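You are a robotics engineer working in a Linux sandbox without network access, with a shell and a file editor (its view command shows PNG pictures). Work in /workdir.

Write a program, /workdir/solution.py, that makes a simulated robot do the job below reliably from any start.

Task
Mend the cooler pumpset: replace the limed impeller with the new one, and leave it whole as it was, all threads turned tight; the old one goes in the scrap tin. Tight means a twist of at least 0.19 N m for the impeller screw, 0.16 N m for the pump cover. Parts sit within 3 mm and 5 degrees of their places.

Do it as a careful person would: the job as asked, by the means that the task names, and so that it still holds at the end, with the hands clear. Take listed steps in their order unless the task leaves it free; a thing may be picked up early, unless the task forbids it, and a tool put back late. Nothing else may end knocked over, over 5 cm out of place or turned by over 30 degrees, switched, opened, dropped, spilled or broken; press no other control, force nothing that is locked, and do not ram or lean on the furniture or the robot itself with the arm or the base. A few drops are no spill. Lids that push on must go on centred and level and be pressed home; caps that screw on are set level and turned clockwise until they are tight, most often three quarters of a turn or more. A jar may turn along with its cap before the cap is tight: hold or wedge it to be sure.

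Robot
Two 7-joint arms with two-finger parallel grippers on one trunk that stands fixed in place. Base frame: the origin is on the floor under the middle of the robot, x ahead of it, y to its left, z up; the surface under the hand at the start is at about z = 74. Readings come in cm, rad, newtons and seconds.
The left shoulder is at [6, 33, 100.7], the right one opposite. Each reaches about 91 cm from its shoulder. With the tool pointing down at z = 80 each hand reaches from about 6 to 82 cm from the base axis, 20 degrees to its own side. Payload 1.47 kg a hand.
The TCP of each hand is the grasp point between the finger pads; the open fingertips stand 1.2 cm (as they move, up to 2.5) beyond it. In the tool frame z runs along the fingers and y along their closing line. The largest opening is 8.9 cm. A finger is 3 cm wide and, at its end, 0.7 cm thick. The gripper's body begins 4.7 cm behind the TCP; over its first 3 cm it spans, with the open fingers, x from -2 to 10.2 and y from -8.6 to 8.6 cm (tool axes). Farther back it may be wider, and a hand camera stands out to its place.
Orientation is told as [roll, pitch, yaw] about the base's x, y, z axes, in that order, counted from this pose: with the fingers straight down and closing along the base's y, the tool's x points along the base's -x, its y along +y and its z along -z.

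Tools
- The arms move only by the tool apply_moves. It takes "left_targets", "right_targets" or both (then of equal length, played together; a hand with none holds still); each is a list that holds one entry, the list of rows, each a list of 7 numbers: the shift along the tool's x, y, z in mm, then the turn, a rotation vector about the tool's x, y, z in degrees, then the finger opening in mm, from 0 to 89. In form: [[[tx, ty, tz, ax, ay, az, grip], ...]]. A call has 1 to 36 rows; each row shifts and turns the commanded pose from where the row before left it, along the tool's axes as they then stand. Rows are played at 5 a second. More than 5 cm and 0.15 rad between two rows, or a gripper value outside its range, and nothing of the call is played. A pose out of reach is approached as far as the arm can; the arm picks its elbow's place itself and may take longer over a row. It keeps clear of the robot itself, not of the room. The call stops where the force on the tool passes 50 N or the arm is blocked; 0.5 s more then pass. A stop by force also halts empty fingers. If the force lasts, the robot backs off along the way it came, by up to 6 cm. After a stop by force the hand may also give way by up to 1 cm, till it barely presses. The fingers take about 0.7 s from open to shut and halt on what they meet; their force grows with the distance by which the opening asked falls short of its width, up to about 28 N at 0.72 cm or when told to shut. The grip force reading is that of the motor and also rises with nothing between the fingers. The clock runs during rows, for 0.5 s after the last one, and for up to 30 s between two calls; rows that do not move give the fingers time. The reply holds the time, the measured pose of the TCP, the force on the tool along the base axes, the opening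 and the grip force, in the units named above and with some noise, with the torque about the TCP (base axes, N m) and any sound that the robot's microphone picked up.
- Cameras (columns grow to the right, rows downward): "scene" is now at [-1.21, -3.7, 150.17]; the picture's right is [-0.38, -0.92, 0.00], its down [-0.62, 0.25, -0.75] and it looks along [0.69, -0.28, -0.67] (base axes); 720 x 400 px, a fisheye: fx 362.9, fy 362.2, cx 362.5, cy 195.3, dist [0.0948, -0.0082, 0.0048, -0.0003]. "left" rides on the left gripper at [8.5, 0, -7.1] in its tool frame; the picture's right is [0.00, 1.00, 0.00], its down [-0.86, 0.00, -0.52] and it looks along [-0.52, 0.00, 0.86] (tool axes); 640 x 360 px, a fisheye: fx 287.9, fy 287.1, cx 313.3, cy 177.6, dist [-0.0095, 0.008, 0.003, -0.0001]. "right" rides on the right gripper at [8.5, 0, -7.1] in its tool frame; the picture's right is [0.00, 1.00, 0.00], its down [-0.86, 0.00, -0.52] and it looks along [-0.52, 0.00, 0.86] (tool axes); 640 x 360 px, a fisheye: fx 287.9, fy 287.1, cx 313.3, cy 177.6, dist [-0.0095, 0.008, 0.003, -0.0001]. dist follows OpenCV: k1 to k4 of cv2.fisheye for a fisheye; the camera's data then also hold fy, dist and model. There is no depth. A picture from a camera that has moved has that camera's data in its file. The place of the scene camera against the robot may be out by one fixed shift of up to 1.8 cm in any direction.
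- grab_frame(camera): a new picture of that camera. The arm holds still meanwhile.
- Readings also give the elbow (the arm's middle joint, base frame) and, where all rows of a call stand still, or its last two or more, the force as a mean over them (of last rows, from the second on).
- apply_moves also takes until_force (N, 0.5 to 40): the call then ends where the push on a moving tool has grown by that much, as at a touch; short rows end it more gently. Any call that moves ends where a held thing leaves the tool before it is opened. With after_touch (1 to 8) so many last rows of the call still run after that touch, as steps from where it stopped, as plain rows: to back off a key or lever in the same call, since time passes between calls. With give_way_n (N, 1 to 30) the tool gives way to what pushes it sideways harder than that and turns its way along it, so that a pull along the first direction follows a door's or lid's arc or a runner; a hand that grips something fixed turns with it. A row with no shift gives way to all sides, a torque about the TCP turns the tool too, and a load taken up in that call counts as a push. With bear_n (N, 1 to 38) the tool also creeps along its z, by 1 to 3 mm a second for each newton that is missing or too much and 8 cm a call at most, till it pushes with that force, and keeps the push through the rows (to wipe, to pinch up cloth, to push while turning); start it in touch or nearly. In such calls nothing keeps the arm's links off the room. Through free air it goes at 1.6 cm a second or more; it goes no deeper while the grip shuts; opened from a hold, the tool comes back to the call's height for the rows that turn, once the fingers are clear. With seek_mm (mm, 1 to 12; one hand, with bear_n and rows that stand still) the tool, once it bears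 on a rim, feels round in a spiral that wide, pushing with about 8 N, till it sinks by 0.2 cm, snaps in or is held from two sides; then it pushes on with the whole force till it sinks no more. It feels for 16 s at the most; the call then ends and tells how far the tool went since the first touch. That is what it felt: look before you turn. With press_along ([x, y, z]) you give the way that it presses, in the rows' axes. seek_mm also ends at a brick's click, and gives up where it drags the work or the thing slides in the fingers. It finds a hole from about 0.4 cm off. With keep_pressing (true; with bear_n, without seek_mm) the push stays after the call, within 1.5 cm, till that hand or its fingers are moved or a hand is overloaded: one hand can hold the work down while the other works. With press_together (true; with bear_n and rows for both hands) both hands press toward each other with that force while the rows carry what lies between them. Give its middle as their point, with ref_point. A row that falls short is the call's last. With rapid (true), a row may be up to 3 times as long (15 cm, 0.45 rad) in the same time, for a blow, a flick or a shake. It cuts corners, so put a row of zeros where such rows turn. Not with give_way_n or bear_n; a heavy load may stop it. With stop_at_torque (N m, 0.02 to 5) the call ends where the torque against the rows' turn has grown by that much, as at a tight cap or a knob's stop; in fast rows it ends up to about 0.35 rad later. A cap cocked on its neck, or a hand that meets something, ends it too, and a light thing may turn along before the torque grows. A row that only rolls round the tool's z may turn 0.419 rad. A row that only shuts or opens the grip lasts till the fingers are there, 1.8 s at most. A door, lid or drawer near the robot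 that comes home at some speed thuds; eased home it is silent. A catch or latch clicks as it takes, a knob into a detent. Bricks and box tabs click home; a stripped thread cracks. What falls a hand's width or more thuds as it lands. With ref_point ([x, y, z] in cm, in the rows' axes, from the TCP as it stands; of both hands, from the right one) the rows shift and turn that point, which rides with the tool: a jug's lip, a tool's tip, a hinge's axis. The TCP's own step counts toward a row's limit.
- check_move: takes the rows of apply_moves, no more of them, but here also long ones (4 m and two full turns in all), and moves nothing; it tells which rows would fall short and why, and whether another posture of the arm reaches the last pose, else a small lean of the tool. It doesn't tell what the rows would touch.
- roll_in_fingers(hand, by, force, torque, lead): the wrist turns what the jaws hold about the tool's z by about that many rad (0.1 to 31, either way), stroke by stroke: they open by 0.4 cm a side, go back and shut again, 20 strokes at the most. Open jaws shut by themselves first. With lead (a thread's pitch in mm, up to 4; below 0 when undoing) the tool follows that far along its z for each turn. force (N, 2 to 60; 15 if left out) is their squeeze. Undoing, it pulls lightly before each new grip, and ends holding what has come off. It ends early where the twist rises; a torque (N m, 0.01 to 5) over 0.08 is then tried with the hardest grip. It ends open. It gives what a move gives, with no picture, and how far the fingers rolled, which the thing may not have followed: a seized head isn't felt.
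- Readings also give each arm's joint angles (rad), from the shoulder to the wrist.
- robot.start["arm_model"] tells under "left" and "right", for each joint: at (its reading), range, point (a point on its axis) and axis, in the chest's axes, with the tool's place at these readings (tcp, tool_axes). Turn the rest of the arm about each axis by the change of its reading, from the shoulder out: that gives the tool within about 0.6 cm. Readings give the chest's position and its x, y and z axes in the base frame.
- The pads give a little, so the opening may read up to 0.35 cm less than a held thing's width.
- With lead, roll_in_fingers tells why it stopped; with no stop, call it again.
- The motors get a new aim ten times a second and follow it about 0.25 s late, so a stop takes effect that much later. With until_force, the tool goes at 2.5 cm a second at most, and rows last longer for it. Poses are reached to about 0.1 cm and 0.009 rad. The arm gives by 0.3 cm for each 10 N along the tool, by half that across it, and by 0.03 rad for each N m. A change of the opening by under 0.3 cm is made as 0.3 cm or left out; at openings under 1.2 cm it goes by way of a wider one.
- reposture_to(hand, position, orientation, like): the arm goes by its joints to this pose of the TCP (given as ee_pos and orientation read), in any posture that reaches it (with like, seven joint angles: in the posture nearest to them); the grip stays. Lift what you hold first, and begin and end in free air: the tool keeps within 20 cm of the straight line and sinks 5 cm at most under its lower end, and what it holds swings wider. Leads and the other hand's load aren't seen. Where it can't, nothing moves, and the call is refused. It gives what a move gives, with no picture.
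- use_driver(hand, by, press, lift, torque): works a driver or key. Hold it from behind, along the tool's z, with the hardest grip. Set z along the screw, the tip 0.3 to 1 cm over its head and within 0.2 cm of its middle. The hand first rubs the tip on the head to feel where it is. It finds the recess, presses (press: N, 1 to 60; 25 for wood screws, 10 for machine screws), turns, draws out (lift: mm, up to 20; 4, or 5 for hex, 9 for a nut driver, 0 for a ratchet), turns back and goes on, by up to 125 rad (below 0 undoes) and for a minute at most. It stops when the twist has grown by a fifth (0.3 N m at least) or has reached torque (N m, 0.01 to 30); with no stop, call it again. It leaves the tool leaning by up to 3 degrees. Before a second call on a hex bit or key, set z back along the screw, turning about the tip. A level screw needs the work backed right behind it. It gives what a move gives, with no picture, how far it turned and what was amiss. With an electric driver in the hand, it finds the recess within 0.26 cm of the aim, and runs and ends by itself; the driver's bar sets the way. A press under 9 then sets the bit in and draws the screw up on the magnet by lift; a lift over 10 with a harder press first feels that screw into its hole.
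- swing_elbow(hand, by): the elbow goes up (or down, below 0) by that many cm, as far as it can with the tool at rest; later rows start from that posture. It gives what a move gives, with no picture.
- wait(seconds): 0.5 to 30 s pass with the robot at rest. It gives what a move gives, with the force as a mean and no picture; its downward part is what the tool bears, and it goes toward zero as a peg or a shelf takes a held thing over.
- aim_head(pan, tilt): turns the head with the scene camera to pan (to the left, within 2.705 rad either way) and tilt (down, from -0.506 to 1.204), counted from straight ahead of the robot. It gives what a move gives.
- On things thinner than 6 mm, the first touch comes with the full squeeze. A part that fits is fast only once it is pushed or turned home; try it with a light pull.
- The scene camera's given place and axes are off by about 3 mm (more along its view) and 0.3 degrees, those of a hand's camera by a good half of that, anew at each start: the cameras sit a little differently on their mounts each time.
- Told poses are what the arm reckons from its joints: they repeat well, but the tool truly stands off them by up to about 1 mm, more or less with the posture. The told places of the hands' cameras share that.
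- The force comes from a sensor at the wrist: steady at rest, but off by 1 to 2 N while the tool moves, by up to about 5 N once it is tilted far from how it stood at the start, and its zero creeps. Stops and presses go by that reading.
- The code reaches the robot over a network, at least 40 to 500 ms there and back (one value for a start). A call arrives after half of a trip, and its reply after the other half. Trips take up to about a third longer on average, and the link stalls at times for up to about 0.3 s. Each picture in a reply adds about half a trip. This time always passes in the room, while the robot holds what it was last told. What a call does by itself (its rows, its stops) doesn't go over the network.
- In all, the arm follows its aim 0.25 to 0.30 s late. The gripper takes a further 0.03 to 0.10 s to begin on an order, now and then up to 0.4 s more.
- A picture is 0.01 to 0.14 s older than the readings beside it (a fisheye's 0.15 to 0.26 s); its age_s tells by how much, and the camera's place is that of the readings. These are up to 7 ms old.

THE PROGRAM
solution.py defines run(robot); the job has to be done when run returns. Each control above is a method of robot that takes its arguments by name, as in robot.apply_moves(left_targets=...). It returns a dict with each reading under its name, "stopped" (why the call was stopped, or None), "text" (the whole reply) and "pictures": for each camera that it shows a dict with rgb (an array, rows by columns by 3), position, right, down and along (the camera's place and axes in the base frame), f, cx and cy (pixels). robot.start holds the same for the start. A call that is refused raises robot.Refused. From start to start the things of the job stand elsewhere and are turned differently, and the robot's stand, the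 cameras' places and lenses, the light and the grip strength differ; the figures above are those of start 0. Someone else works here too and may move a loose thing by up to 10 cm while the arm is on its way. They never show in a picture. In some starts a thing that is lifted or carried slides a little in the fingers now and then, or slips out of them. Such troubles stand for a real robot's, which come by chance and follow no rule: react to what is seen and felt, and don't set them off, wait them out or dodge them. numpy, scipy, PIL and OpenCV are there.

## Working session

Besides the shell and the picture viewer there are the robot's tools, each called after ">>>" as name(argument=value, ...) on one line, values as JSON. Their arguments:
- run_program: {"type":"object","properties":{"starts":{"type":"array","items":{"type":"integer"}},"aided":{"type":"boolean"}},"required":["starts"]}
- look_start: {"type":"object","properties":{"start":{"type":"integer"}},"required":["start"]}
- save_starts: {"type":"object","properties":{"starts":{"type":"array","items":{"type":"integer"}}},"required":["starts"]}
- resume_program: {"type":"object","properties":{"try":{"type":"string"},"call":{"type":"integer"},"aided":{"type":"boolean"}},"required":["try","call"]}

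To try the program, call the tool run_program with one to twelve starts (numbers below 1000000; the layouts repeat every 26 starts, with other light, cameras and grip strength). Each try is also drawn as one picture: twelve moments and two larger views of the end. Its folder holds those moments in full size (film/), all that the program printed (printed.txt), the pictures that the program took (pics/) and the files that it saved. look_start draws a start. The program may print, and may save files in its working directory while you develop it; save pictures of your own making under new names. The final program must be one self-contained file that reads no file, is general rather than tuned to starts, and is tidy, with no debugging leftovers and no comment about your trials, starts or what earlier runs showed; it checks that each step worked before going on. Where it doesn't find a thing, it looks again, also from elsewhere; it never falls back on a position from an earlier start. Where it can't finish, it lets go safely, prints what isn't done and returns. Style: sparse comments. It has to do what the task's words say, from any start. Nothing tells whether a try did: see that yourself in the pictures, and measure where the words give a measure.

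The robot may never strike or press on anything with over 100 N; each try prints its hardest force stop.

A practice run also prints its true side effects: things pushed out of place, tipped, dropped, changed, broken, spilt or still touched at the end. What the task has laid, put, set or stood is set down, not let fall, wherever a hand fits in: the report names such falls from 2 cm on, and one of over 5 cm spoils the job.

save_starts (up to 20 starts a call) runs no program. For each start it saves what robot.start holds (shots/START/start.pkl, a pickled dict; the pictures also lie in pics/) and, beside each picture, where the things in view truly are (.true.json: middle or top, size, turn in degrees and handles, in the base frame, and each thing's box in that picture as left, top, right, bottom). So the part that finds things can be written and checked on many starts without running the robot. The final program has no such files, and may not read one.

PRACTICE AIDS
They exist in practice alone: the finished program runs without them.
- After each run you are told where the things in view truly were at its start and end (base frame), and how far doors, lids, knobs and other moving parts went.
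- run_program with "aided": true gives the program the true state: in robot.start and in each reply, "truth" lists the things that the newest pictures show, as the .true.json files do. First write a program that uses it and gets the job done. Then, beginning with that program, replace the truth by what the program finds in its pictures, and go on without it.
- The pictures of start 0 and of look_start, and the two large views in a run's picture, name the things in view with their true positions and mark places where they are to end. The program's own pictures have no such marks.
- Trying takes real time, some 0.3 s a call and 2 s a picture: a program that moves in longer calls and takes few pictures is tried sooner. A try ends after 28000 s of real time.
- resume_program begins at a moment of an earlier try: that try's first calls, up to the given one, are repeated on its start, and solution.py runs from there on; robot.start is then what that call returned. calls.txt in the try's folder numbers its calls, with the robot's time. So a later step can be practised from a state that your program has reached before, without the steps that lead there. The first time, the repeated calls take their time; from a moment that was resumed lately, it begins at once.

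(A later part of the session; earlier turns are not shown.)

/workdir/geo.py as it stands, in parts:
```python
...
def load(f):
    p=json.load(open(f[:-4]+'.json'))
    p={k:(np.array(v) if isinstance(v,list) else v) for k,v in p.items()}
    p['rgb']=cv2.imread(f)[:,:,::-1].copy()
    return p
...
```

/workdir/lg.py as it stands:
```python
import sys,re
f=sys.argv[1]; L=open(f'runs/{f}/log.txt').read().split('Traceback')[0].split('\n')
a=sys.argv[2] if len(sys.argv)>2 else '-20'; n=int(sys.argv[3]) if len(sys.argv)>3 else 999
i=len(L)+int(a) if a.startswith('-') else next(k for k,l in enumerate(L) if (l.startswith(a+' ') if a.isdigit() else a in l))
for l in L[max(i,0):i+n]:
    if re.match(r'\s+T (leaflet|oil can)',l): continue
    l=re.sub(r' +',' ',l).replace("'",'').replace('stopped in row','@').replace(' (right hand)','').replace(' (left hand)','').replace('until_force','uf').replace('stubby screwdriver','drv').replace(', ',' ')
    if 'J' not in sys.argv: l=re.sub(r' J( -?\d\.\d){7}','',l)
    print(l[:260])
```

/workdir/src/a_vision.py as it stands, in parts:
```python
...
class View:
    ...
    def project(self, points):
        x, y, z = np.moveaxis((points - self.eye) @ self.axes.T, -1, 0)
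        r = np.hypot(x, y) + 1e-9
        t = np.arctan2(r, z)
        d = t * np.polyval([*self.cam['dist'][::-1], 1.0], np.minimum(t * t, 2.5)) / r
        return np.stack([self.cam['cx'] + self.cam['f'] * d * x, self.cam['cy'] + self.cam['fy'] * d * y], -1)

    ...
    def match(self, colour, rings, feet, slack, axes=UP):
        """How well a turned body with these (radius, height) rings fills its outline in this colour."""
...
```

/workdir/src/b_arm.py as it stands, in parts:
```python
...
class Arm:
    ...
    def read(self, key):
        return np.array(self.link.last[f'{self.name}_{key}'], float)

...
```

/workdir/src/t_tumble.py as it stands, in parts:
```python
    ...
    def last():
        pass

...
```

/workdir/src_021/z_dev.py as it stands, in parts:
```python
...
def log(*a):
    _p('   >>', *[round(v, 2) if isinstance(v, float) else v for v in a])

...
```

```bash
cd /workdir && python3 lg.py 022_start296 40 14 J | cut -c1-400; echo; python3 lg.py 022_start302 77 14 J | cut -c1-400; for s in 286 303; do echo == $s; python3 ev.py 022_start$s | tail -12; done
```

```text
40 t98.5 L r2 [53.68 -4.42 78.8] [ 0.6 5.2 -165.4] F [0.1 -0.5 7.9] Tz -0.01 w 6.89 J 0.9 0.6 -0.2 1.7 0.1 0.7 0.9 
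 T new impeller [53.8 -8.8 75.4] tilt 0 yaw -174.0 rel [-1.29 4.23 3.34]
 T pump strainer [53.9 -4.3 77.5] tilt 90 yaw 104.0 rel [ 0.12 -0.08 1.32]
 >> route left strainer 0 [54. -4. 78.] [ 35. -12. 83.] [90 90 85 84 84 84 84 84 84 84 84]
41 t102.7 L r21 [35.33 -11.24 84.15] [ -0.7 62.5 -151.4] F [-0.8 0.2 -0.6] Tz -0.09 w 6.89 J 1.8 0.7 -0.5 1.8 -0.7 1.2 2.3 left hand out of reach approached as far as the arm can: row 17 (row 17: the arm would meet the other arm; short by 0.9 cm and 0.052 rad)
 T new impeller [53.6 -8.7 75.4] tilt 0 yaw -174.0 
 T pump strainer [36.4 -10.6 83.6] tilt 33 yaw 119.0 rel [ 0.09 -0.03 1.36]
 >> TROUBLE the left arm did not get where it should
 >> route left strainer 0 [ 35. -11. 84.] [ 35. -12. 83.] [84 84 84]
42 t103.9 L r7 [35.41 -11.27 84.1] [ -0.7 62.4 -151.5] F [-0.8 -0.2 -0.1] Tz -0.07 w 6.89 J 1.8 0.7 -0.5 1.8 -0.7 1.2 2.3 left hand out of reach approached as far as the arm can: row 2 (row 2: the arm would meet the other arm; short by 0.4 cm and 0.017 rad)
 T pump strainer [36.5 -10.6 83.6] tilt 33 yaw 119.0 rel [ 0.15 -0.05 1.36]
 >> TROUBLE the left arm did not get where it should
 >> route left strainer 0 [ 35. -11. 84.] [ 35. -12. 83.] [84 84 84]
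43 t105.1 L r7 [35.41 -11.26 84.11] [ -0.7 62.4 -151.5] F [-0.7 -0.1 -0.3] Tz -0.08 w 6.89 J 1.8 0.7 -0.5 1.8 -0.7 1.2 2.3 left hand out of reach approached as far as the arm can: row 2 (row 2: the arm would meet the other arm; short by 0.5 cm and 0.017 rad)

77 t206.3 L r36 [54.05 16.29 84.98] [ -1.3 85. 156.6] F [-1.1 0.1 0.0] Tz 0.03 w 5.55 J -0.2 1.0 0.5 2.5 -0.3 -1.7 -0.5 
 T pump cover [54.8 16.0 84.9] tilt 85 yaw -105.0 rel [-0.01 -0.01 0.81]
78 t207.3 L r2 [54.03 16.3 84.75] [ -2.5 85. 155.5] F [-1.0 0.0 0.3] Tz 0.04 w 5.55 J -0.2 1.0 0.5 2.5 -0.3 -1.7 -0.5 @ 2: the arm was blocked (forearm on something outside) the left forearm leant on something up to 37 N stops so far: 1
 T pump cover [54.7 16.0 84.7] tilt 85 yaw -105.0 rel [0.01 0.03 0.74]
 >> TROUBLE the left arm did not get where it should
 >> route left cover 0 [54. 16. 85.] [50. 8. 80.] [82 82 82 82 82 82 82 82 82 82 82 82 82 82 81 81]
79 t208.4 L r34 [54.06 16.44 84.84] [ -5.6 85.2 152.5] F [-0.9 0.0 0.2] Tz 0.04 w 5.55 J -0.3 1.0 0.5 2.5 -0.3 -1.7 -0.5 @ 2: the arm was blocked (forearm on something outside) the left forearm leant on something up to 35 N hardest press of base trunk or arm s
 T pump cover [54.8 16.1 84.7] tilt 85 yaw -105.0 rel [-0.07 0.04 0.82]
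 >> TROUBLE the left arm did not get where it should
 >> route left cover 0 [54. 16. 85.] [50. 8. 80.] [83 83 83 82 82 82 82 82 82 82 82 82 82 82 81 81]
80 t209.4 L r34 [54.03 16.51 85.02] [ -9.9 85.6 148.2] F [-1.0 0.0 0.2] Tz 0.04 w 5.55 J -0.3 1.0 0.5 2.5 -0.3 -1.7 -0.5 @ 2: the arm was blocked (forearm on something outside) the left forearm leant on something up to 49 N hardest press of base trunk or arm s
 T pump cover [54.7 16.2 84.9] tilt 86 yaw -106.0 rel [-0.06 0.04 0.74]
 >> TROUBLE the left arm did not get where it should
 >> route left cover 0 [54. 17. 85.] [50. 8. 80.] [83 83 83 83 82 82 82 82 82 82 82 82 82 82 81 81]
== 286
105:find [51.2 -1.6 77.4]t125 s0.65 (T[51.4 -3.0 76.3]t125)
105:across 125.6 5.5 y-256.2 tl[19.4 4.7 -0.] 105.6
111:put 56. -48. 74.] 0.1
118:find [56.0 -48.4 74.0]t0 s0.61 (T[55.9 -48.5 75.9]t0)
118:STEP loosen_screw
132:hole screwdriver 0 0.0
133:STEP remove_impeller
174:DROP limed impeller
181:find [47.9 3.9 75.8]t110 s0.64 (T[65.0 -5.0 90.3]t0)
181:across 110.3 1.7 y-249.4 tl[28.0 10.5 -0.] 80.3
185:TROUBLE the right arm did not get where it should
188:GONE limed impeller
== 303
89:STEP loosen_screw
107:hole screwdriver 0 0.0
108:STEP remove_impeller
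149:DROP limed impeller
156:find [53.4 -21.9 76.9]t165 s0.6 (T[53.5 -22.2 75.4]t180)
162:find [54.1 -22.2 76.9]t156 s0.63 (T[53.5 -22.2 75.4]t180)
162:across 156.2 16.4 y-203.9 tl[10.1 22.8 -0.] -181.2
167:put 34. 12. 74.] -0.0
174:find [32.6 12.3 76.9]t161 s0.59 (T[33.1 12.3 75.4]t180)
174:across 161.6 7.0 y-197.8 tl[-0. -0. 0.] 161.6
178:TROUBLE the right arm did not get where it should
181:GONE limed impeller
```

```bash
cd /workdir && python3 lg.py 022_start286 182 14 J | cut -c1-400; echo; python3 lg.py 022_start303 175 12 J | cut -c1-400; for s in 290 292 310 328 287 295 316 322; do echo == $s; python3 ev.py 022_start$s | grep -v '^[0-9]*:STEP' ; done
```

```text
182 t519.9 R r17 [48.56 2.4 82.38] [ 0.1 -30.2 110.5] F [-0.5 0.0 0.0] Tz -0.09 w 5.68 J 1.2 0.6 -0.8 1.9 1.1 1.1 1.0 
183 t523.8 R r16 {uf: 3.0} [48.58 2.39 77.02] [ 0.1 -30.2 110.5] F [-0.2 0.6 -0.1] Tz -0.05 w 5.68 J 1.1 0.7 -0.7 1.9 1.2 1.0 0.9 
184 t525.1 R r2 [48.57 2.4 77.02] [ 0.1 -30.2 110.5] F [-0.2 0.6 -0.2] Tz -0.06 w 3.6 J 1.1 0.7 -0.7 1.9 1.2 1.0 0.9 
 >> route right limed impeller 0 [49. 2. 77.] [33. 9. 79.] [81 81 81 82 82 82 82 82 82 82 81 81 81 81 81 80]
185 t529.4 R r22 [34.17 8.68 81.13] [ -2.3 59.1 123.4] F [-0.3 0.8 -0.5] Tz 0.07 w 3.6 J 2.1 1.2 -1.1 1.5 0.1 1.4 2.0 right hand out of reach approached as far as the arm can: row 18 (row 18: the arm would meet the other arm; short by 1.1 cm and 0.105 rad)
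 >> TROUBLE the right arm did not get where it should
 >> route right limed impeller 0 [34. 9. 81.] [33. 9. 79.] [80 80 80]
186 t530.5 R r7 [34.05 8.75 80.9] [ -2. 60.1 123.7] F [-0.4 0.5 -0.4] Tz 0.09 w 3.6 J 2.0 1.2 -1.1 1.5 0.1 1.4 2.0 right hand out of reach approached as far as the arm can: row 2 (row 2: the arm would meet the other arm; short by 0.3 cm and 0.035 rad)
 >> TROUBLE the right arm did not get where it should
 >> route right limed impeller 0 [34. 9. 81.] [33. 9. 79.] [80 80 80]
187 t531.7 R r7 [34.06 8.75 80.79] [ -2. 60.1 123.7] F [-0.6 0.8 -0.2] Tz 0.09 w 3.6 J 2.0 1.2 -1.1 1.5 0.1 1.4 2.0 right hand out of reach approached as far as the arm can: row 2 (row 2: the arm would meet the other arm; short by 0.4 cm and 0.035 rad)
 >> TROUBLE the right arm did not get where it should
 >> route right limed impeller 0 [34. 9. 81.] [33. 9. 79.] [80 80 80]
188 t532.8 R r7 [34.06 8.74 80.79] [ -2. 60.1 123.6] F [-0.5 0.9 -0.2] Tz 0.08 w 3.6 J 2.0 1.2 -1.1 1.5 0.1 1.4 2.0 right hand out of reach approached as far as the arm can: row 2 (row 2: the arm would meet the other arm; short by 0.4 cm and 0.035 rad)

175 t485.9 R r14 [32.93 12.23 81.89] [ -0.1 -0.3 162.1] F [-0.4 -0.2 0.1] Tz 0.01 w 5.67 J 0.9 0.4 0.2 2.0 -0.1 0.8 1.4 
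176 t489.7 R r16 {uf: 3.0} [32.9 12.23 76.61] [ -0.1 -0.3 162.1] F [-0.3 0.1 0.0] Tz 0.0 w 5.67 J 0.9 0.5 0.2 2.0 -0.1 0.6 1.4 
177 t490.9 R r2 [32.91 12.24 76.64] [ -0.1 -0.3 162.1] F [-0.3 -0.1 -0.1] Tz 0.0 w 3.57 J 0.9 0.5 0.2 2.0 -0.1 0.6 1.4 
 T limed impeller [33.1 12.1 75.4] tilt 180 yaw -47.0 rel [0.23 0.08 1.24]
 >> route right limed impeller 3 [33. 12. 77.] [34. 12. 79.] [81 81 81 81 81 81 81 81 81 80 80 80]
178 t494.2 R r22 [36.48 21.66 81.28] [ 0.1 45.4 162.2] F [-0.4 0.7 0.2] Tz -0.06 w 3.57 J 1.4 0.8 -0.2 1.5 -0.8 1.1 2.1 right hand out of reach approached as far as the arm can: row 13 (row 13: the arm would meet the other arm; short by 0.5 cm and 0.035 rad)
 T limed impeller [37.5 21.3 80.5] tilt 134 yaw -57.0 rel [0.2 0.03 1.32]
 >> TROUBLE the right arm did not get where it should
 >> route right limed impeller 0 [36. 22. 81.] [34. 12. 79.] [81 81 80 80 80 80]
179 t495.2 R r10 [36.43 21.54 80.94] [ -0.1 45.8 162. ] F [-0.2 0.7 -0.1] Tz -0.07 w 3.57 J 1.4 0.8 -0.2 1.5 -0.8 1.0 2.1 right hand out of reach approached as far as the arm can: row 2 (row 2: the arm would meet the other arm; short by 1.9 cm and 0.07 rad)
 T limed impeller [37.4 21.2 80.2] tilt 134 yaw -57.0 rel [0.19 0.03 1.25]
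 >> TROUBLE the right arm did not get where it should
== 290
22:DROP strainer
29:find [47.0 11.9 80.8]t142 s0.91 (T[48.6 14.0 77.7]t142)
35:find [47.3 12.0 80.8]t142 s0.91 (T[48.6 14.0 77.7]t142)
35:across 141.7 7.5 y-122.3 tl[0. -0. 0.] 141.7
41:put 34. 12. 74.] 0.0
48:find [33.9 11.8 77.4]t90 s0.74 (T[37.2 9.8 77.5]t90)
48:across 90.0 0.6 y-210.4 tl[12.6 21.5 -0.] 65.0
53:put 34. 12. 74.] -0.1
60:find [34.2 11.9 74.0]t0 s0.62 (T[34.2 12.0 77.8]t0)
79:DROP cover
86:find [40.5 -0.2 77.4]t126 s0.73 (T[41.6 -1.4 76.3]t125)
92:find [40.7 -0.2 77.4]t126 s0.77 (T[41.6 -1.4 76.3]t125)
92:across 125.8 2.8 y127.9 tl[23.6 18.4 -0.] 95.8
97:put 34. -10. 74.] 0.0
104:find [33.9 -9.5 74.]t0 s0.63 (T[33.8 -9.6 75.9]t0)
127:hole screwdriver 0 -0.1
136:LEFT
171:DROP limed impeller
178:find [55.9 13.4 74.]t0 s0.77 (T[55.8 13.5 75.4]t0)
201:FORCE
201:TROUBLE the right arm did not get where it should
227:DROP screw
254:LEFT
254:TROUBLE the screw slipped out of the fingers
== 292
26:DROP strainer
33:find [27.8 8.8 77.4]t90 s0.8 (T[31.9 8.6 77.5]t90)
39:find [27.9 8.9 77.4]t90 s0.8 (T[31.9 8.6 77.5]t90)
39:across 90.0 0.6 y-185.5 tl[2.4  24.8 -0.] 65.0
44:put 42. 2. 74.] -0.0
51:find [42.0 1.9 74.0]t0 s0.68 (T[42.1 2.0 77.8]t0)
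69:TROUBLE the right arm did not get where it should
73:put 50. -10. 74.] 0.0
88:hole screwdriver 0 -0.0
130:DROP limed impeller
137:find [54.2 -8.2 74.0]t0 s0.56 (T[54.6 -8.3 75.4]t0)
143:find [54.4 -8.2 74.0]t0 s0.56 (T[54.6 -8.3 75.4]t0)
169:DROP screw
== 310
26:DROP strainer
33:find [52.0 7.9 77.4]t89 s0.75 (T[48.4 7.9 77.5]t90)
33:across 89.3 0.6 y1.7 tl[0.7 -24.9 -0.] 64.3
38:put 40. 6. 74.] 0.2
45:find [39.7 6.0 74.0]t0 s0.71 (T[39.9 6.1 77.8]t0)
63:DROP cover
70:find [46.5 -13.9 77.4]t125 s0.6 (T[52.1 -9.5 83.9]t84)
76:find [46.0 -13.1 77.8]t180 s0.61 (T[52.1 -9.5 83.9]t84)
76:across 179.7 7.5 y-32.2 tl[0. 0. 0.] 179.7
81:TROUBLE the fingers missed the fallen cover
88:find [51.0 -18.8 77.4]t126 s0.64 (T[51.8 -19.8 75.9]t180)
94:find [51.8 -19.9 77.8]t180 s0.61 (T[51.8 -19.8 75.9]t180)
94:across 179.7 7.4 y-63.2 tl[13.4  6.7 0.] 194.7
99:put 56. -44. 74.] -0.1
106:find [55.0 -43.9 77.4]t126 s0.63 (T[55.8 -42.5 76.3]t124)
106:across 125.8 2.8 y-119.3 tl[-26.1 14.7  -0.] 95.8
111:put 56. -44. 74.] -0.1
118:find [55.4 -44.1 74.0]t0 s0.69 (T[55.4 -44.0 75.9]t0)
132:hole screwdriver 0 -0.0
179:DROP limed impeller
186:find [62.1 -27.4 74.0]t0 s0.6 (T[62.2 -27.6 75.4]t0)
210:FORCE
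210:TROUBLE the right arm did not get where it should
237:DROP screw
261:FORCE
261:TROUBLE the right arm did not get where it should
284:FORCE
284:TROUBLE the right arm did not get where it should
== 328
23:DROP strainer
30:find None s0.0 (T[18.7 -20.7 76.5]t122)
37:findO [72.0 13.5 99.9]t165 s0.18 (T[18.7 -20.7 76.5]t122)
43:findO [71.7 10.7 100.4]t149 s0.17 (T[18.7 -20.7 76.5]t122)
49:findO [70.8 15.4 98.3]t129 s0.2 (T[18.7 -20.7 76.5]t122)
55:findO [72.3 15.0 98.6]t126 s0.18 (T[18.7 -20.7 76.5]t122)
61:findO [70.9 9.6 100.9]t151 s0.18 (T[18.7 -20.7 76.5]t122)
67:findO [67.9 16.7 97.2]t108 s0.2 (T[18.7 -20.7 76.5]t122)
73:findO [74.9 12.4 98.6]t120 s0.18 (T[18.7 -20.7 76.5]t122)
73:TROUBLE the strainer is not to be found
79:findO [74.5 13.3 98.8]t120 s0.19 (T[18.7 -20.7 76.5]t121)
85:findO [67.9 16.8 97.1]t108 s0.19 (T[18.7 -20.7 76.5]t121)
91:findO [72.7 12.9 99.8]t160 s0.2 (T[18.7 -20.7 76.5]t121)
97:findO [72.0 10.7 100.3]t149 s0.18 (T[18.7 -20.7 76.5]t121)
103:findO [70.7 15.4 98.3]t124 s0.19 (T[18.7 -20.7 76.5]t121)
109:findO [72.3 12.5 100.1]t163 s0.2 (T[18.7 -20.7 76.5]t121)
115:findO [70.8 9.6 100.8]t150 s0.19 (T[18.7 -20.7 76.5]t121)
121:findO [70.7 15.5 98.2]t126 s0.19 (T[18.7 -20.7 76.5]t121)
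121:TROUBLE the strainer is not to be found
127:findO [72.1 13.5 99.9]t165 s0.17 (T[18.7 -20.7 76.5]t121)
133:findO [74.4 13.3 98.9]t122 s0.19 (T[18.7 -20.7 76.5]t121)
139:findO [70.9 15.5 98.2]t125 s0.19 (T[18.7 -20.7 76.5]t121)
145:findO [72.5 12.9 99.8]t163 s0.2 (T[18.7 -20.7 76.5]t121)
151:findO [74.6 13.2 98.6]t117 s0.19 (T[18.7 -20.7 76.5]t121)
157:findO [70.7 15.4 98.3]t126 s0.2 (T[18.7 -20.7 76.5]t121)
163:findO [71.8 13.0 100.1]t168 s0.18 (T[18.7 -20.7 76.5]t121)
169:findO [74.6 13.5 98.7]t119 s0.19 (T[18.7 -20.7 76.5]t121)
169:TROUBLE the strainer is not to be found
175:findO [70.8 15.4 98.2]t128 s0.19 (T[18.7 -20.7 76.5]t121)
181:findO [72.7 12.7 99.8]t163 s0.2 (T[18.7 -20.7 76.5]t121)
187:findO [75.4 7.5 90.9]t72 s0.18 (T[18.7 -20.7 76.5]t121)
193:findO [67.8 16.7 97.2]t108 s0.19 (T[18.7 -20.7 76.5]t121)
199:findO [73.0 12.7 99.9]t160 s0.2 (T[18.7 -20.7 76.5]t121)
205:findO [72.2 10.8 100.3]t149 s0.17 (T[18.7 -20.7 76.5]t121)
211:findO [73.1 10.1 87.1]t21 s0.19 (T[18.7 -20.7 76.5]t121)
217:findO [72.5 12.8 100.0]t160 s0.2 (T[18.7 -20.7 76.5]t121)
217:TROUBLE the strainer is not to be found
217:GONE strainer
== 287
26:DROP strainer
33:find [42.5 -3.5 80.8]t142 s0.76 (T[44.3 -2.1 77.7]t142)
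41:find [42.5 -3.8 80.9]t143 s0.76 (T[44.3 -2.1 77.7]t142)
41:across 143.3 7.1 y-137.5 tl[-3.3 3.6 -0.] 138.3
46:put 36. 8. 74.] 0.1
53:find [35.7 7.3 77.4]t89 s0.74 (T[39.0 5.2 77.5]t90)
53:across 89.6 0.6 y-213.6 tl[13.8 20.8 -0.] 64.6
58:put 36. 8. 74.] -0.0
65:find [35.7 7.9 74.0]t0 s0.7 (T[36.0 8.0 77.8]t0)
83:DROP cover
90:find [54.5 -20.0 77.4]t125 s0.61 (T[53.3 -19.0 76.3]t125)
90:across 125.5 12.4 y-50.5 tl[-15.4 -12.7 -0.] 105.5
96:put 52. -50. 74.] -0.0
103:find [52.6 -51.4 74.]t0 s0.64 (T[52.7 -51.5 75.9]t0)
113:TROUBLE the screwdriver has slid in the fingers
119:hole screwdriver 0 1.8
134:hole screwdriver 0 0.0
178:DROP limed impeller
185:find [57.5 1.8 75.8]t106 s0.56 (T[56.5 2.4 75.3]t109)
191:find [57.5 1.7 75.8]t110 s0.69 (T[56.5 2.4 75.3]t109)
191:across 110.1 1.7 y-34.6 tl[-17.0 -24.6 -0.] 80.1
195:LEFT
195:TROUBLE the limed impeller slipped out of the fingers
203:find [49.1 -3.2 75.8]t110 s0.58 (T[50.1 -4.0 75.3]t109)
203:across 110.3 6.2 y-218.7 tl[3.1 3.9  -0.] 105.3
208:put 46. -6. 74.] 0.0
215:find [46.0 -6.1 74.0]t0 s0.59 (T[46.3 -6.2 75.4]t0)
241:DROP screw
268:LEFT
268:TROUBLE the screw slipped out of the fingers
== 295
26:DROP strainer
33:find [49.4 -5.4 81.]t144 s0.76 (T[49.2 -3.3 77.7]t142)
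39:find [49.6 -5.5 80.8]t142 s0.68 (T[49.2 -3.3 77.7]t142)
39:across 142.0 7.0 y-76.8 tl[0. 0. 0.] 142.0
44:put 40. 4. 74.] 0.1
51:find [40.5 4.6 77.4]t90 s0.76 (T[37.9 7.3 77.5]t90)
51:across 90.0 0.6 y-43.7 tl[-17.2 -18.0 -0.] 65.0
56:put 40. 4. 74.] 0.2
63:find [39.9 4.0 74.]t0 s0.64 (T[40.0 4.0 77.8]t0)
81:DROP cover
88:find [63.4 -20.6 77.4]t126 s0.48 (T[62.9 -19.4 76.3]t125)
94:find [63.6 -20.9 77.4]t126 s0.59 (T[62.9 -19.4 76.3]t125)
94:across 125.8 13.6 y-64.7 tl[-18.0 -8.5 -0.] 105.8
97:TROUBLE the fingers met something above the fallen cover
103:find [63.5 -21. 77.4]t124 s0.57 (T[62.9 -19.4 76.3]t125)
103:across 124.7 14.3 y-68.4 tl[-18.6  -7.3 -0.] 104.7
106:TROUBLE the fingers met something above the fallen cover
112:find [63.7 -20.9 77.4]t125 s0.58 (T[62.9 -19.4 76.3]t125)
112:across 125.1 12.5 y-60.4 tl[-17.3 -9.8 -0.] 105.1
115:TROUBLE the fingers met something above the fallen cover
121:find [63.6 -20.5 77.4]t125 s0.55 (T[62.9 -19.4 76.3]t125)
121:across 125.8 7.4 y-47.1 tl[-14.6 -13.6  -0.] 105.8
127:put 58. -44. 74.] 0.0
134:find [57.9 -43.1 74.]t0 s0.6 (T[58.0 -43.1 75.9]t0)
148:hole screwdriver 0 0.0
190:DROP limed impeller
198:find [44.3 10.4 74.0]t0 s0.56 (T[44.5 10.3 75.4]t0)
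224:DROP screw
== 316
22:DROP strainer
29:find [52.3 37. 80.8]t142 s0.75 (T[53.2 34.9 77.7]t142)
35:find [52.2 36.9 80.8]t142 s0.71 (T[53.2 34.9 77.7]t142)
35:across 142.0 11.9 y111.1 tl[9.3 3.6 -0.] 132.0
40:put 36. -10. 74.] 0.0
47:find [36.1 -10.1 77.4]t90 s0.85 (T[33.2 -12.4 77.5]t90)
47:across 89.9 0.6 y36.8 tl[14.9 -20.0 -0.] 64.9
52:put 36. -10. 74.] -0.1
59:find [35.9 -10.0 74.0]t0 s0.72 (T[36.1 -10.1 77.8]t0)
77:DROP cover
85:find [46.2 -10.1 77.8]t180 s0.71 (T[46.1 -10.2 75.9]t180)
85:across 178.5 8.1 y295.0 tl[22.6 10.5 0.] 203.5
93:put 44. 22. 74.] -0.0
100:find [44.4 21.1 77.4]t125 s0.65 (T[44.3 22.7 76.3]t125)
100:across 125.7 7.5 y-75.7 tl[0. 0. 0.] 125.7
106:put 34. 12. 74.] 0.0
113:find [34.4 12.5 76.8]t91 s0.72 (T[32.9 13.6 76.8]t90)
113:across 91.2 0.7 y-38.6 tl[-15.6 -19.5 -0.] 66.2
119:put 34. 12. 74.] 0.7
126:find [33.9 11.9 74.1]t0 s0.68 (T[33.9 12.1 75.9]t0)
140:hole screwdriver 0 0.0
184:DROP limed impeller
191:find [60.0 18.1 75.8]t110 s0.57 (T[59.6 19.5 75.3]t109)
191:across 110.4 2.0 y293.7 tl[-22.8 -10.0 -0.] 85.4
197:put 46. 50. 74.] 0.2
204:find [45.9 49.7 74.]t0 s0.74 (T[59.6 19.5 75.4]t110)
230:DROP screw
== 322
27:DROP strainer
34:find [49.0 12.6 77.5]t91 s0.72 (T[51.5 11.0 77.7]t142)
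40:find [51.9 13.3 80.7]t136 s0.65 (T[51.5 11.0 77.7]t142)
40:across 135.9 7.0 y75.5 tl[-0. 0. 0.] 135.9
45:put 34. -12. 74.] 0.4
52:find [34.0 -11.1 77.4]t90 s0.72 (T[30.8 -13.3 77.5]t90)
52:across 89.9 0.6 y34.1 tl[14.0 -20.7  -0.] 64.9
57:put 34. -12. 74.] -0.0
64:find [33.9 -12.0 74.]t0 s0.62 (T[34.0 -12.0 77.8]t0)
82:DROP cover
89:find [47.2 5.9 74.7]t16 s0.5 (T[46.8 5.9 75.9]t180)
104:hole screwdriver 0 -0.0
149:DROP limed impeller
156:find [49.5 3.1 74.]t0 s0.55 (T[49.6 3.3 75.4]t0)
162:find [49.6 3.2 74.]t0 s0.49 (T[49.6 3.3 75.4]t0)
187:DROP screw
```

```bash
cd /workdir && python3 lg.py 022_start290 198 9 J | cut -c1-330; echo; python3 lg.py 022_start310 208 8 J | cut -c1-330; grep -h "SCREW" runs/022_start*/log.txt | head -0; for s in 290 316 322 295 310 292 287; do echo == $s; grep -B1 "SCREW" runs/022_start$s/log.txt | grep SCREW | tr -s ' '; ls runs/022_start$s/pics | wc -l; done
```

```text
198 grab_frame {camera: right}
 >> route right None 0 [38. 14. 87.] [39. 14. 89.] [88 88 88 88 88 88 88 88]
199 t628.4 R r11 [39.38 13.66 88.81] [ 0.1 -0.1 -34.7] F [-0.5 -0.4 0.0] Tz -0.01 w 8.88 J 0.5 0.5 0.6 1.7 -0.3 1.0 -1.4 
200 grab_frame {camera: right}
 >> SCREW views 4.0 [38.8 14.1 74.9] 133
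 >> route right None 0 [39. 14. 89.] [39. 14. 80.] [88 88 88 88 88 88 88 88 88 88]
201 t632.6 R r16 [38.76 14.11 82.31] [ 0.1 -0.3 157.8] F [0.3 -0.1 1.9] Tz 0.0 w 3.05 J 0.9 0.5 0.1 1.8 -0.1 0.9 1.4 @ 15: the force on the tool passed its limit at 50 N (the readings are from after the stop) stops so far: 1 the hardest at 50 N
 >> TROUBLE the right arm did not get where it should
 >> STEP screw

208 t577.7 R r15 [51.07 -27.51 79.69] [ -0.1 0.1 107.4] F [-0.6 0.2 -0.2] Tz 0.0 w 2.97 J 0.1 0.2 0.1 2.3 -0.0 0.6 1.4 
209 t580.1 R r8 {uf: 3.0} [51.1 -27.48 76.6] [ -0.1 0. 107.4] F [-0.7 0.1 -0.1] Tz 0.0 w 2.97 J 0.1 0.3 0.1 2.3 -0.0 0.5 1.4 
210 t581.7 R r1 [51.18 -27.45 76.98] [ 0. 0. 107.4] F [-1.1 0.2 0.1] Tz -0.01 w 1.2 J 0.1 0.3 0.1 2.3 -0.0 0.5 1.4 @ 1: the force on the tool passed its limit at 50 N (the readings are from after the stop) stops so far: 1 the hardest at 50 N
 T impeller screw [50.9 -27.6 74.7] tilt 46 yaw -57.0 rel [0.06 0.31 2.28]
 >> TROUBLE the right arm did not get where it should
211 t582.8 R r1 [51.29 -27.47 76.95] [ 0. 0. 107.4] F [-0.8 0.3 -0.3] Tz -0.01 w 2.77 J 0.1 0.3 0.1 2.3 -0.0 0.5 1.4 stops so far: 1 the hardest at 50 N
 T impeller screw [51.0 -27.6 74.5] tilt 61 yaw -58.0 rel [0.04 0.32 2.45]
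 >> STEP screw
== 290
 >> SCREW overview [38.8 14.1 74.9]
 >> SCREW views 10.0 [38.8 14.1 74.9] 133
 >> SCREW views 4.0 [38.8 14.1 74.9] 133
 >> SCREW overview [38.8 14.1 74.9]
 >> SCREW views 10.0 [38.8 14.1 74.9] 133
 >> SCREW views 4.0 [38.8 14.1 74.9] 133
 >> SCREW overview [ 55.2 -31.3 74.9]
 >> SCREW views 10.0 [ 55.2 -31.3 74.9] 132
 >> SCREW views 4.0 [ 55.2 -31.3 74.9] 132
130
== 316
 >> SCREW overview [59.1 20.8 74.9]
 >> SCREW views 10.0 [59.1 20.8 74.9] 132
 >> SCREW views 4.0 [59.1 20.8 74.9] 132
 >> SCREW overview [47. -8.3 74.8]
 >> SCREW views 10.0 [47. -8.3 74.8] 180
 >> SCREW views 4.0 [47. -8.3 74.8] 180
 >> SCREW overview [ 61.9 -30.8 74.8]
 >> SCREW views 10.0 [ 61.9 -30.8 74.8] 180
 >> SCREW views 4.0 [ 61.9 -30.8 74.8] 180
130
== 322
 >> SCREW overview [54.9 0.9 74.5]
 >> SCREW views 10.0 [54.9 0.9 74.5] 61
 >> SCREW views 4.0 [54.9 0.9 74.5] 61
 >> SCREW overview [56.2 18. 74.8]
 >> SCREW views 10.0 [56.2 18. 74.8] 180
 >> SCREW views 4.0 [56.2 18. 74.8] 180
 >> SCREW overview [56.9 16.2 74.8]
 >> SCREW views 10.0 [56.9 16.2 74.8] 180
 >> SCREW views 4.0 [56.9 16.2 74.8] 180
112
== 295
 >> SCREW overview [48.2 11.8 74.5]
 >> SCREW views 10.0 [48.2 11.8 74.5] 61
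 >> SCREW views 4.0 [48.2 11.8 74.5] 61
 >> SCREW overview [47.5 4.8 74.5]
 >> SCREW views 10.0 [47.5 4.8 74.5] 61
 >> SCREW views 4.0 [47.5 4.8 74.5] 61
 >> SCREW overview [57. -1.2 74.8]
 >> SCREW views 10.0 [57. -1.2 74.8] 180
 >> SCREW views 4.0 [57. -1.2 74.8] 180
136
== 310
 >> SCREW overview [ 51.1 -27.5 74.5]
 >> SCREW views 10.0 [ 51.1 -27.5 74.5] 61
 >> SCREW views 4.0 [ 51.1 -27.5 74.5] 61
 >> SCREW overview [ 51. -27.6 74.5]
 >> SCREW views 10.0 [ 51. -27.6 74.5] 61
 >> SCREW views 4.0 [ 51. -27.6 74.5] 61
 >> SCREW overview [57.3 -9.3 74.9]
 >> SCREW views 10.0 [57.3 -9.3 74.9] 133
 >> SCREW views 4.0 [57.3 -9.3 74.9] 133
 >> SCREW overview [57.3 -9.3 74.9]
 >> SCREW views 10.0 [57.3 -9.3 74.9] 133
 >> SCREW views 4.0 [57.3 -9.3 74.9] 133
 >> SCREW overview [57.3 -9.3 74.9]
 >> SCREW views 10.0 [57.3 -9.3 74.9] 133
 >> SCREW views 4.0 [57.3 -9.3 74.9] 133
 >> SCREW overview [57.3 -9.2 74.9]
 >> SCREW views 10.0 [57.3 -9.2 74.9] 133
 >> SCREW views 4.0 [57.3 -9.2 74.9] 133
 >> SCREW overview [57.3 -9.2 74.9]
 >> SCREW views 10.0 [57.3 -9.2 74.9] 133
 >> SCREW views 4.0 [57.3 -9.2 74.9] 133
196
== 292
 >> SCREW overview [50.9 -2.6 74.9]
 >> SCREW views 10.0 [50.9 -2.6 74.9] 133
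 >> SCREW views 4.0 [50.9 -2.6 74.9] 133
 >> SCREW overview [52.9 9.1 74.8]
 >> SCREW views 10.0 [52.9 9.1 74.8] 180
 >> SCREW views 4.0 [52.9 9.1 74.8] 180
 >> SCREW overview [56.5 -0.4 74.5]
 >> SCREW views 10.0 [56.5 -0.4 74.5] 61
 >> SCREW views 4.0 [56.5 -0.4 74.5] 61
100
== 287
 >> SCREW overview [45.2 13.3 74.5]
 >> SCREW views 10.0 [45.2 13.3 74.5] 60
 >> SCREW views 4.0 [45.2 13.3 74.5] 60
 >> SCREW overview [54. -0.9 74.5]
 >> SCREW views 10.0 [54. -0.9 74.5] 61
 >> SCREW views 4.0 [54. -0.9 74.5] 61
126
```

```bash
cd /workdir && ls runs/022_start295/pics | tail -24 | tr '\n' ' '; grep -n "grab_frame\|SCREW\|impeller screw" runs/022_start295/log.txt | tail -40 | cut -c1-150; cat runs/022_start295/pics/$(ls runs/022_start295/pics | tail -2 | head -1)
```

```text
287_left.json 287_left.png 289_left.json 289_left.png 292_left.json 292_left.png 302_scene.json 302_scene.png 303_left.json 303_left.png 304_right.json 304_right.png 309_right.json 309_right.png 311_right.json 311_right.png 313_right.json 313_right.png 315_right.json 315_right.png 317_right.json 317_right.png 319_right.json 319_right.png 363:205 grab_frame {'camera': 'right'}
364:   >> SCREW overview [48.2 11.8 74.5]
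371:210 grab_frame {'camera': 'left'}
374:212 grab_frame {'camera': 'left'}
377:214 grab_frame {'camera': 'left'}
378:   >> SCREW views 10.0 [48.2 11.8 74.5] 61
381:216 grab_frame {'camera': 'left'}
384:218 grab_frame {'camera': 'left'}
387:220 grab_frame {'camera': 'left'}
388:   >> SCREW views 4.0 [48.2 11.8 74.5] 61
393:        T impeller screw [48.2, 12.0, 74.6] tilt 51 yaw 176.0 rel [ 0.04 -0.24  2.16]
396:        T impeller screw [48.6, -1.5, 80.9] tilt 50 yaw 163.0 rel [ 0.03 -0.22  2.07]
399:        T impeller screw [47.5, 4.8, 74.5] tilt 61 yaw 143.0 
405:230 grab_frame {'camera': 'scene'}
406:231 grab_frame {'camera': 'left'}
407:232 grab_frame {'camera': 'right'}
408:   >> SCREW overview [47.5  4.8 74.5]
415:237 grab_frame {'camera': 'left'}
418:239 grab_frame {'camera': 'left'}
421:241 grab_frame {'camera': 'left'}
422:   >> SCREW views 10.0 [47.5  4.8 74.5] 61
425:243 grab_frame {'camera': 'left'}
428:245 grab_frame {'camera': 'left'}
431:247 grab_frame {'camera': 'left'}
432:   >> SCREW views 4.0 [47.5  4.8 74.5] 61
437:        T impeller screw [47.6, 4.9, 74.5] tilt 61 yaw 142.0 rel [-0.02 -0.11  2.17]
440:        T impeller screw [54.4, 5.4, 80.9] tilt 47 yaw 154.0 rel [-0.05 -0.06  2.12]
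443:        T impeller screw [57.0, -1.2, 74.8] tilt 180 yaw -99.0 
449:257 grab_frame {'camera': 'scene'}
450:258 grab_frame {'camera': 'left'}
451:259 grab_frame {'camera': 'right'}
452:   >> SCREW overview [57.  -1.2 74.8]
459:264 grab_frame {'camera': 'right'}
462:266 grab_frame {'camera': 'right'}
465:268 grab_frame {'camera': 'right'}
466:   >> SCREW views 10.0 [57.  -1.2 74.8] 180
469:270 grab_frame {'camera': 'right'}
472:272 grab_frame {'camera': 'right'}
475:274 grab_frame {'camera': 'right'}
476:   >> SCREW views 4.0 [57.  -1.2 74.8] 180
{"position": [52.88, 5.4, 105.85], "right": [0.8481, 0.5299, -0.0011], "down": [0.4546, -0.7266, 0.5152], "along": [0.2722, -0.4374, -0.8571], "f": 287.9, "cx": 313.3, "cy": 177.6, "fy": 287.1, "dist": [-0.0095, 0.008, 0.003, -0.0001], "model": "fisheye", "age_s": 0.189}
```

```bash
cd /workdir && cat > scr.py <<'EOF'
import re,glob,numpy as np,geo
def sets():
    out=[]
    for s in (290,316,322,295,310,292,287):
        d=f'runs/022_start{s}'
        L=open(d+'/log.txt').read().split('\n')
        files=[f for f in sorted(glob.glob(d+'/pics/*.png')) if not f.split('/')[-1].startswith('000')]
        k=0; last=[]; T=None; cur=None; TT={}
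        for l in L:
            if 'grab_frame' in l and l[0].isdigit():
                cam=re.search(r"'camera': '(\w+)'",l)[1]
                assert cam in files[k],(s,l,files[k])
                last.append(files[k]); k+=1
            m=re.match(r'\s+T (.*?) (\[.*?\]) tilt (\S+) yaw (\S+)',l)
            if m: TT[m[1]]=(np.array(eval(m[2])),float(m[3]) if m[3]!='None' else 0,float(m[4]))
            if 'SCREW overview' in l:
                cur=dict(start=s,over=last[-3:]); 
            if 'SCREW views 10' in l: cur['far']=last[-3:]
            if 'SCREW views 4' in l:
                cur['near']=last[-3:]; cur['truth']=TT['impeller screw']; cur['all']=dict(TT)
                if not out or np.linalg.norm(out[-1]['truth'][0]-cur['truth'][0])>0.5: out.append(cur)
    return out
if __name__=='__main__':
    import cv2
    S=sets(); print(len(S))
    rows=[]
    for c in S:
        print(c['start'],c['truth'])
        row=[]
        for f in c['over']+c['far']+c['near']:
            p=geo.load(f); u,v=geo.project(p,c['truth'][0]); d=np.linalg.norm(p['position']-c['truth'][0])
            h=2.4*p['f']/d; sc=48/h
            M=np.float32([[sc,0,48-sc*u],[0,sc,48-sc*v]])
            im=cv2.warpAffine(p['rgb'][:,:,::-1],M,(96,96),flags=cv2.INTER_CUBIC)
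            cv2.putText(im,'%d'%d,(2,10),0,0.35,(0,0,255),1)
            row.append(im)
        rows.append(np.hstack(row))
    n=(len(rows)+1)//2
    if len(rows)%2: rows.append(0*rows[0])
    cv2.imwrite('v/scr.png',np.hstack([np.vstack(rows[:n]),np.vstack(rows[n:])]))
EOF
python3 scr.py
```

```text
18
290 (array([38.8, 14.1, 74.9]), 133.0, 5.0)
290 (array([ 55.2, -31.3,  74.9]), 132.0, -31.0)
316 (array([59.1, 20.8, 74.9]), 132.0, 21.0)
316 (array([47. , -8.3, 74.8]), 180.0, -14.0)
316 (array([ 61.9, -30.8,  74.8]), 180.0, -158.0)
322 (array([54.9,  0.9, 74.5]), 61.0, -132.0)
322 (array([56.2, 18. , 74.8]), 180.0, 14.0)
322 (array([56.9, 16.2, 74.8]), 180.0, 28.0)
295 (array([48.2, 11.8, 74.5]), 61.0, 169.0)
295 (array([47.5,  4.8, 74.5]), 61.0, 143.0)
295 (array([57. , -1.2, 74.8]), 180.0, -99.0)
310 (array([ 51.1, -27.5,  74.5]), 61.0, -59.0)
310 (array([57.3, -9.3, 74.9]), 133.0, -2.0)
292 (array([50.9, -2.6, 74.9]), 133.0, 100.0)
292 (array([52.9,  9.1, 74.8]), 180.0, 82.0)
292 (array([56.5, -0.4, 74.5]), 61.0, 0.0)
287 (array([45.2, 13.3, 74.5]), 60.0, -97.0)
287 (array([54. , -0.9, 74.5]), 61.0, -116.0)
```

View /workdir/v/scr.png

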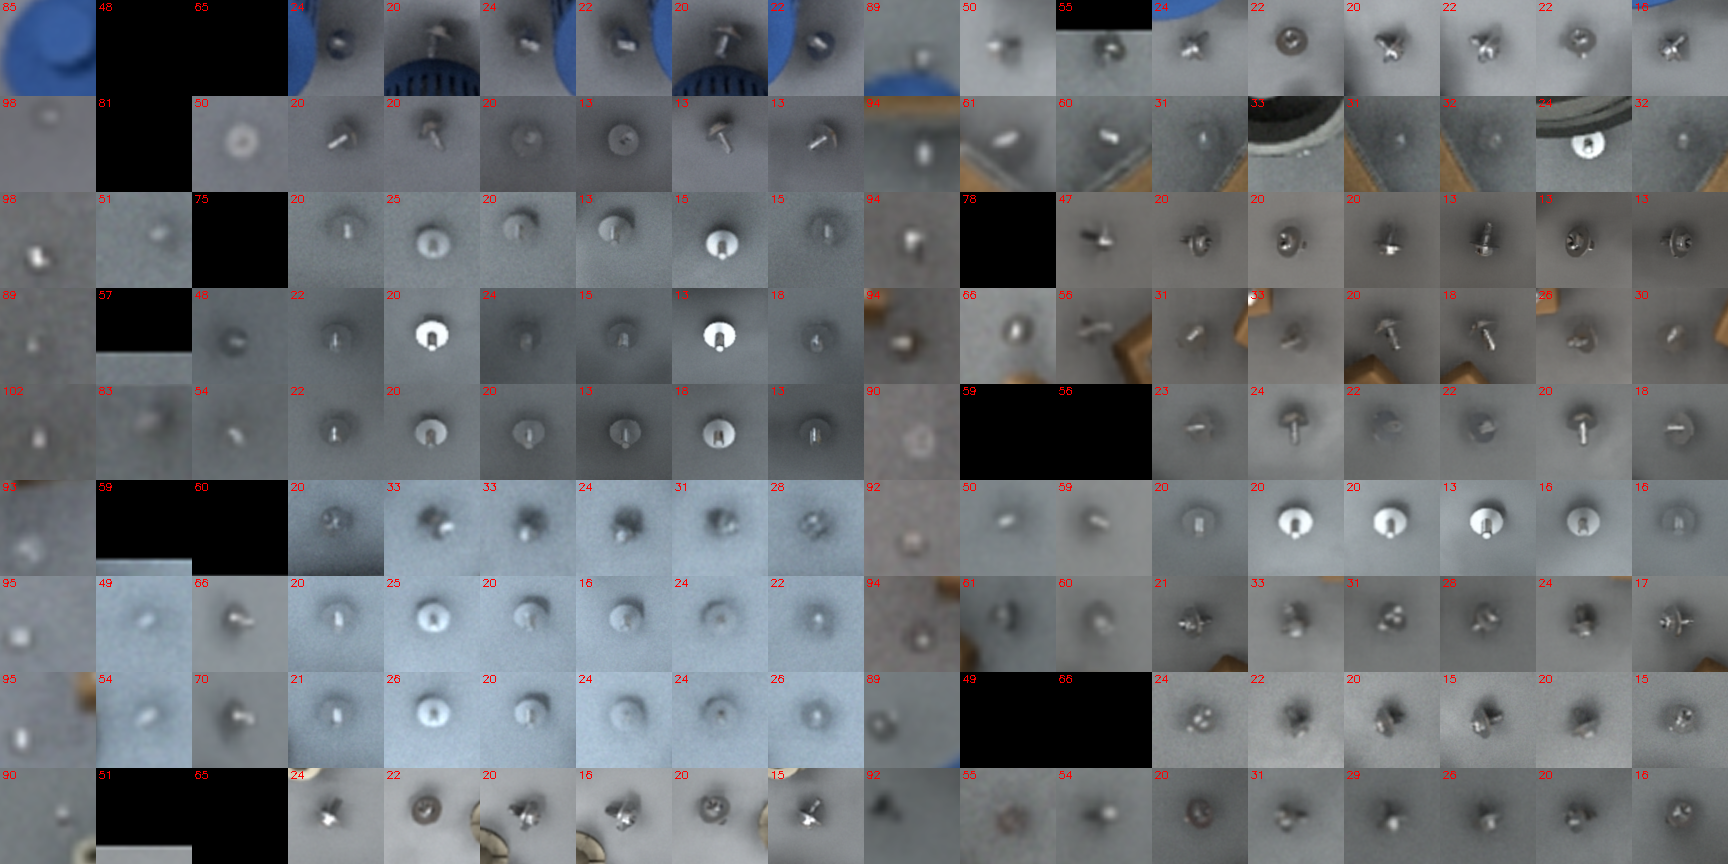

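```bash
cd /workdir && for d in runs/02[012]_start*; do grep -n "slipped out" $d/log.txt | while IFS=: read n rest; do echo "== $d"; sed -n "$((n-6)),$((n))p" $d/log.txt | grep -v "leaflet\|oil can\|route" | tr -s ' ' | sed -E 's/ J( -?[0-9]\.[0-9]){7}//; s/F \[.*\] Tz [-0-9.]*//; s/stopped in row/@/; s/the held thing left the tool.*/LEFT/' | cut -c1-130 | tail -4; done; done 2>/dev/null | head -120
```

```text
== runs/020_start17
 T new impeller [64.9, 6.1, 75.4] tilt 180 yaw -83.0 rel [-0.12 -0.03 2.02]
46 t94.9 R r36 [53.76, -13.59, 99.12] [ 1. 65.2 124.6]  w 0.11 @ 29 (right hand): LEFT
 T new impeller [47.6, -18.4, 76.2] tilt 136 yaw -99.0 
 >> TROUBLE the new impeller slipped out of the fingers
== runs/020_start4
 >> TROUBLE the new impeller does not come down
118 t312.5 R r20 [50.21, 5.77, 100.16] [ 0. -24.3 -34.8]  w 0.0 @ 10 (right hand): LEFT
 T new impeller [39.6, 19.4, 76.9] tilt 124 yaw 126.0 
 >> TROUBLE the new impeller slipped out of the fingers
== runs/020_start9
26 t48.4 R r1 [53.18, -20.3, 78.17] [ 0.1 0.1 -74.8]  w 1.89 
27 t52.7 R r36 [56.07, -29.82, 107.88] [ 24.2 33.5 -96.2]  w 0.0 @ 19 (right hand): LEFT
 T new impeller [39.7, -41.5, 76.3] tilt 63 yaw -71.0 
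 >> TROUBLE the new impeller slipped out of the fingers
== runs/021_start267
 T impeller screw [54.2, 5.9, 78.3] tilt 0 yaw -35.0 rel [0.14 0.01 2.9 ]
180 t580.2 R r18 [64.98, -9.89, 96.88] [ 0.1 0.1 -9. ]  w 0.0 @ 15 (right hand): LEFT
 T impeller screw [35.6, 0.9, 74.6] tilt 66 yaw 124.0 
 >> TROUBLE the screw slipped out of the fingers
== runs/021_start268
231 t690.9 L r1 [50.07, 4.01, 78.14] [ 0.1 0.1 -123.5]  w 1.89 
232 t692.9 L r18 [49.94, 4.03, 90.97] [ 0.1 0.1 -123.5]  w 0.0 @ 6 (left hand): LEFT
 T limed impeller [50.1, 4.5, 75.4] tilt 0 yaw -69.0 
 >> TROUBLE the limed impeller slipped out of the fingers
== runs/021_start270
 >> tip [-0.23 -0.07 1.54]
78 t286.8 R r24 [68.14, -16.48, 101.35] [ -0.5 1. -161.1]  w 0.0 @ 14 (right hand): LEFT
 T stubby screwdriver [62.5, -16.3, 75.9] tilt 52 yaw 89.0 
 >> TROUBLE the screwdriver slipped out of the fingers
== runs/021_start270
94 t322.2 R r2 [62.74, -19.42, 77.63] [ 0.1 -20. 83.1]  w 3.6 
95 t324.7 R r35 [62.76, -19.4, 105.69] [ 0.4 -19.8 82.9]  w 0.0 @ 10 (right hand): LEFT
 T stubby screwdriver [67.8, -20.7, 79.9] tilt 167 yaw 96.0 
 >> TROUBLE the screwdriver slipped out of the fingers
== runs/021_start270
110 t353.6 R r2 [68.11, -23.56, 82.53] [ 0. -25.1 97.7]  w 3.56 
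111 t355.1 R r34 [68.13, -23.64, 94.15] [ -0.1 -25. 97.6]  w 0.0 @ 5 (right hand): LEFT
 T stubby screwdriver [66.5, -36.1, 75.7] tilt 9 yaw -104.0 
 >> TROUBLE the screwdriver slipped out of the fingers
== runs/021_start270
126 t385.2 R r2 [67.41, -33.2, 77.59] [ -0.2 -14.9 -103.2]  w 3.56 
127 t389.6 R r31 [68.35, -25.63, 107.08] [ 0.1 43.4 -103. ]  w 0.0 @ 20 (right hand): LEFT
 T stubby screwdriver [84.7, -37.5, 75.5] tilt 83 yaw 65.0 
 >> TROUBLE the screwdriver slipped out of the fingers
== runs/021_start277
 T limed impeller [57.8, 2.0, 75.4] tilt 0 yaw -114.0 rel [-0.28 0.07 2.84]
256 t692.4 L r16 [57.83, 2.28, 88.58] [ -0.2 -0.2 -120.8]  w 0.0 @ 5 (left hand): LEFT
 T limed impeller [57.0, 2.6, 75.4] tilt 0 yaw -72.0 
 >> TROUBLE the limed impeller slipped out of the fingers
== runs/021_start277
 T limed impeller [48.5, -0.7, 103.7] tilt 74 yaw 180.0 rel [0.03 0.04 1.68]
269 t728.2 R r23 [44.45, -0.66, 104.59] [ -0.1 64.8 137.8]  w 0.65 @ 8 (right hand): LEFT
 T limed impeller [35.5, 19.6, 77.0] tilt 69 yaw -106.0 
 >> TROUBLE the limed impeller slipped out of the fingers
== runs/021_start283
 T pump strainer [65.0, -10.0, 95.6] tilt 0 yaw -90.0 rel [0.01 0.01 4.8 ]
26 t60.8 R r21 [55.98, -28.01, 93.77] [ -0.3 0.3 -69.6]  w 0.0 @ 17 (right hand): LEFT
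 T pump strainer [55.7, -28.1, 78.1] tilt 0 yaw -148.0 
 >> TROUBLE the strainer slipped out of the fingers
== runs/021_start283
36 t85.7 R r36 [55.61, -28.14, 104.4] [ 0.2 0.1 101.4]  w 0.0 @ 10 (right hand): LEFT
 T new impeller [71.6, -21.5, 75.4] tilt 0 yaw 122.0 
 T pump strainer [81.1, -16.7, 77.9] tilt 109 yaw 82.0 
 >> TROUBLE the strainer slipped out of the fingers
== runs/022_start287
194 t630.9 R r2 [56.19, 2.74, 77.01] [ 0.2 -30. -34.6]  w 3.63 
195 t637.0 R r36 [48.84, -2.72, 82.45] [ 13.7 50.7 111.1]  w 0.0 @ 26 (right hand): LEFT
 T limed impeller [49.9, -4.3, 75.4] tilt 111 yaw -135.0 rel [-4.28 -1.81 5.63]
 >> TROUBLE the limed impeller slipped out of the fingers
== runs/022_start287
 T impeller screw [54.1, -1.1, 74.7] tilt 48 yaw -113.0 rel [0.03 0.28 2.28]
268 t828.0 R r18 [54.14, -8.72, 89.59] [ 0.1 1.7 -108.5]  w 0.0 @ 15 (right hand): LEFT
 T impeller screw [50.5, -6.6, 74.9] tilt 160 yaw -128.0 
 >> TROUBLE the screw slipped out of the fingers
== runs/022_start290
 T impeller screw [55.2, -31.2, 74.9] tilt 132 yaw -30.0 rel [ 0.02 -0.06 1.79]
254 t748.3 R r24 [52.59, -15.09, 82.04] [ -5.6 16.7 -103.2]  w 0.0 @ 18 (right hand): LEFT
 T impeller screw [54.6, -13.2, 74.5] tilt 60 yaw -130.0 
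 >> TROUBLE the screw slipped out of the fingers
```

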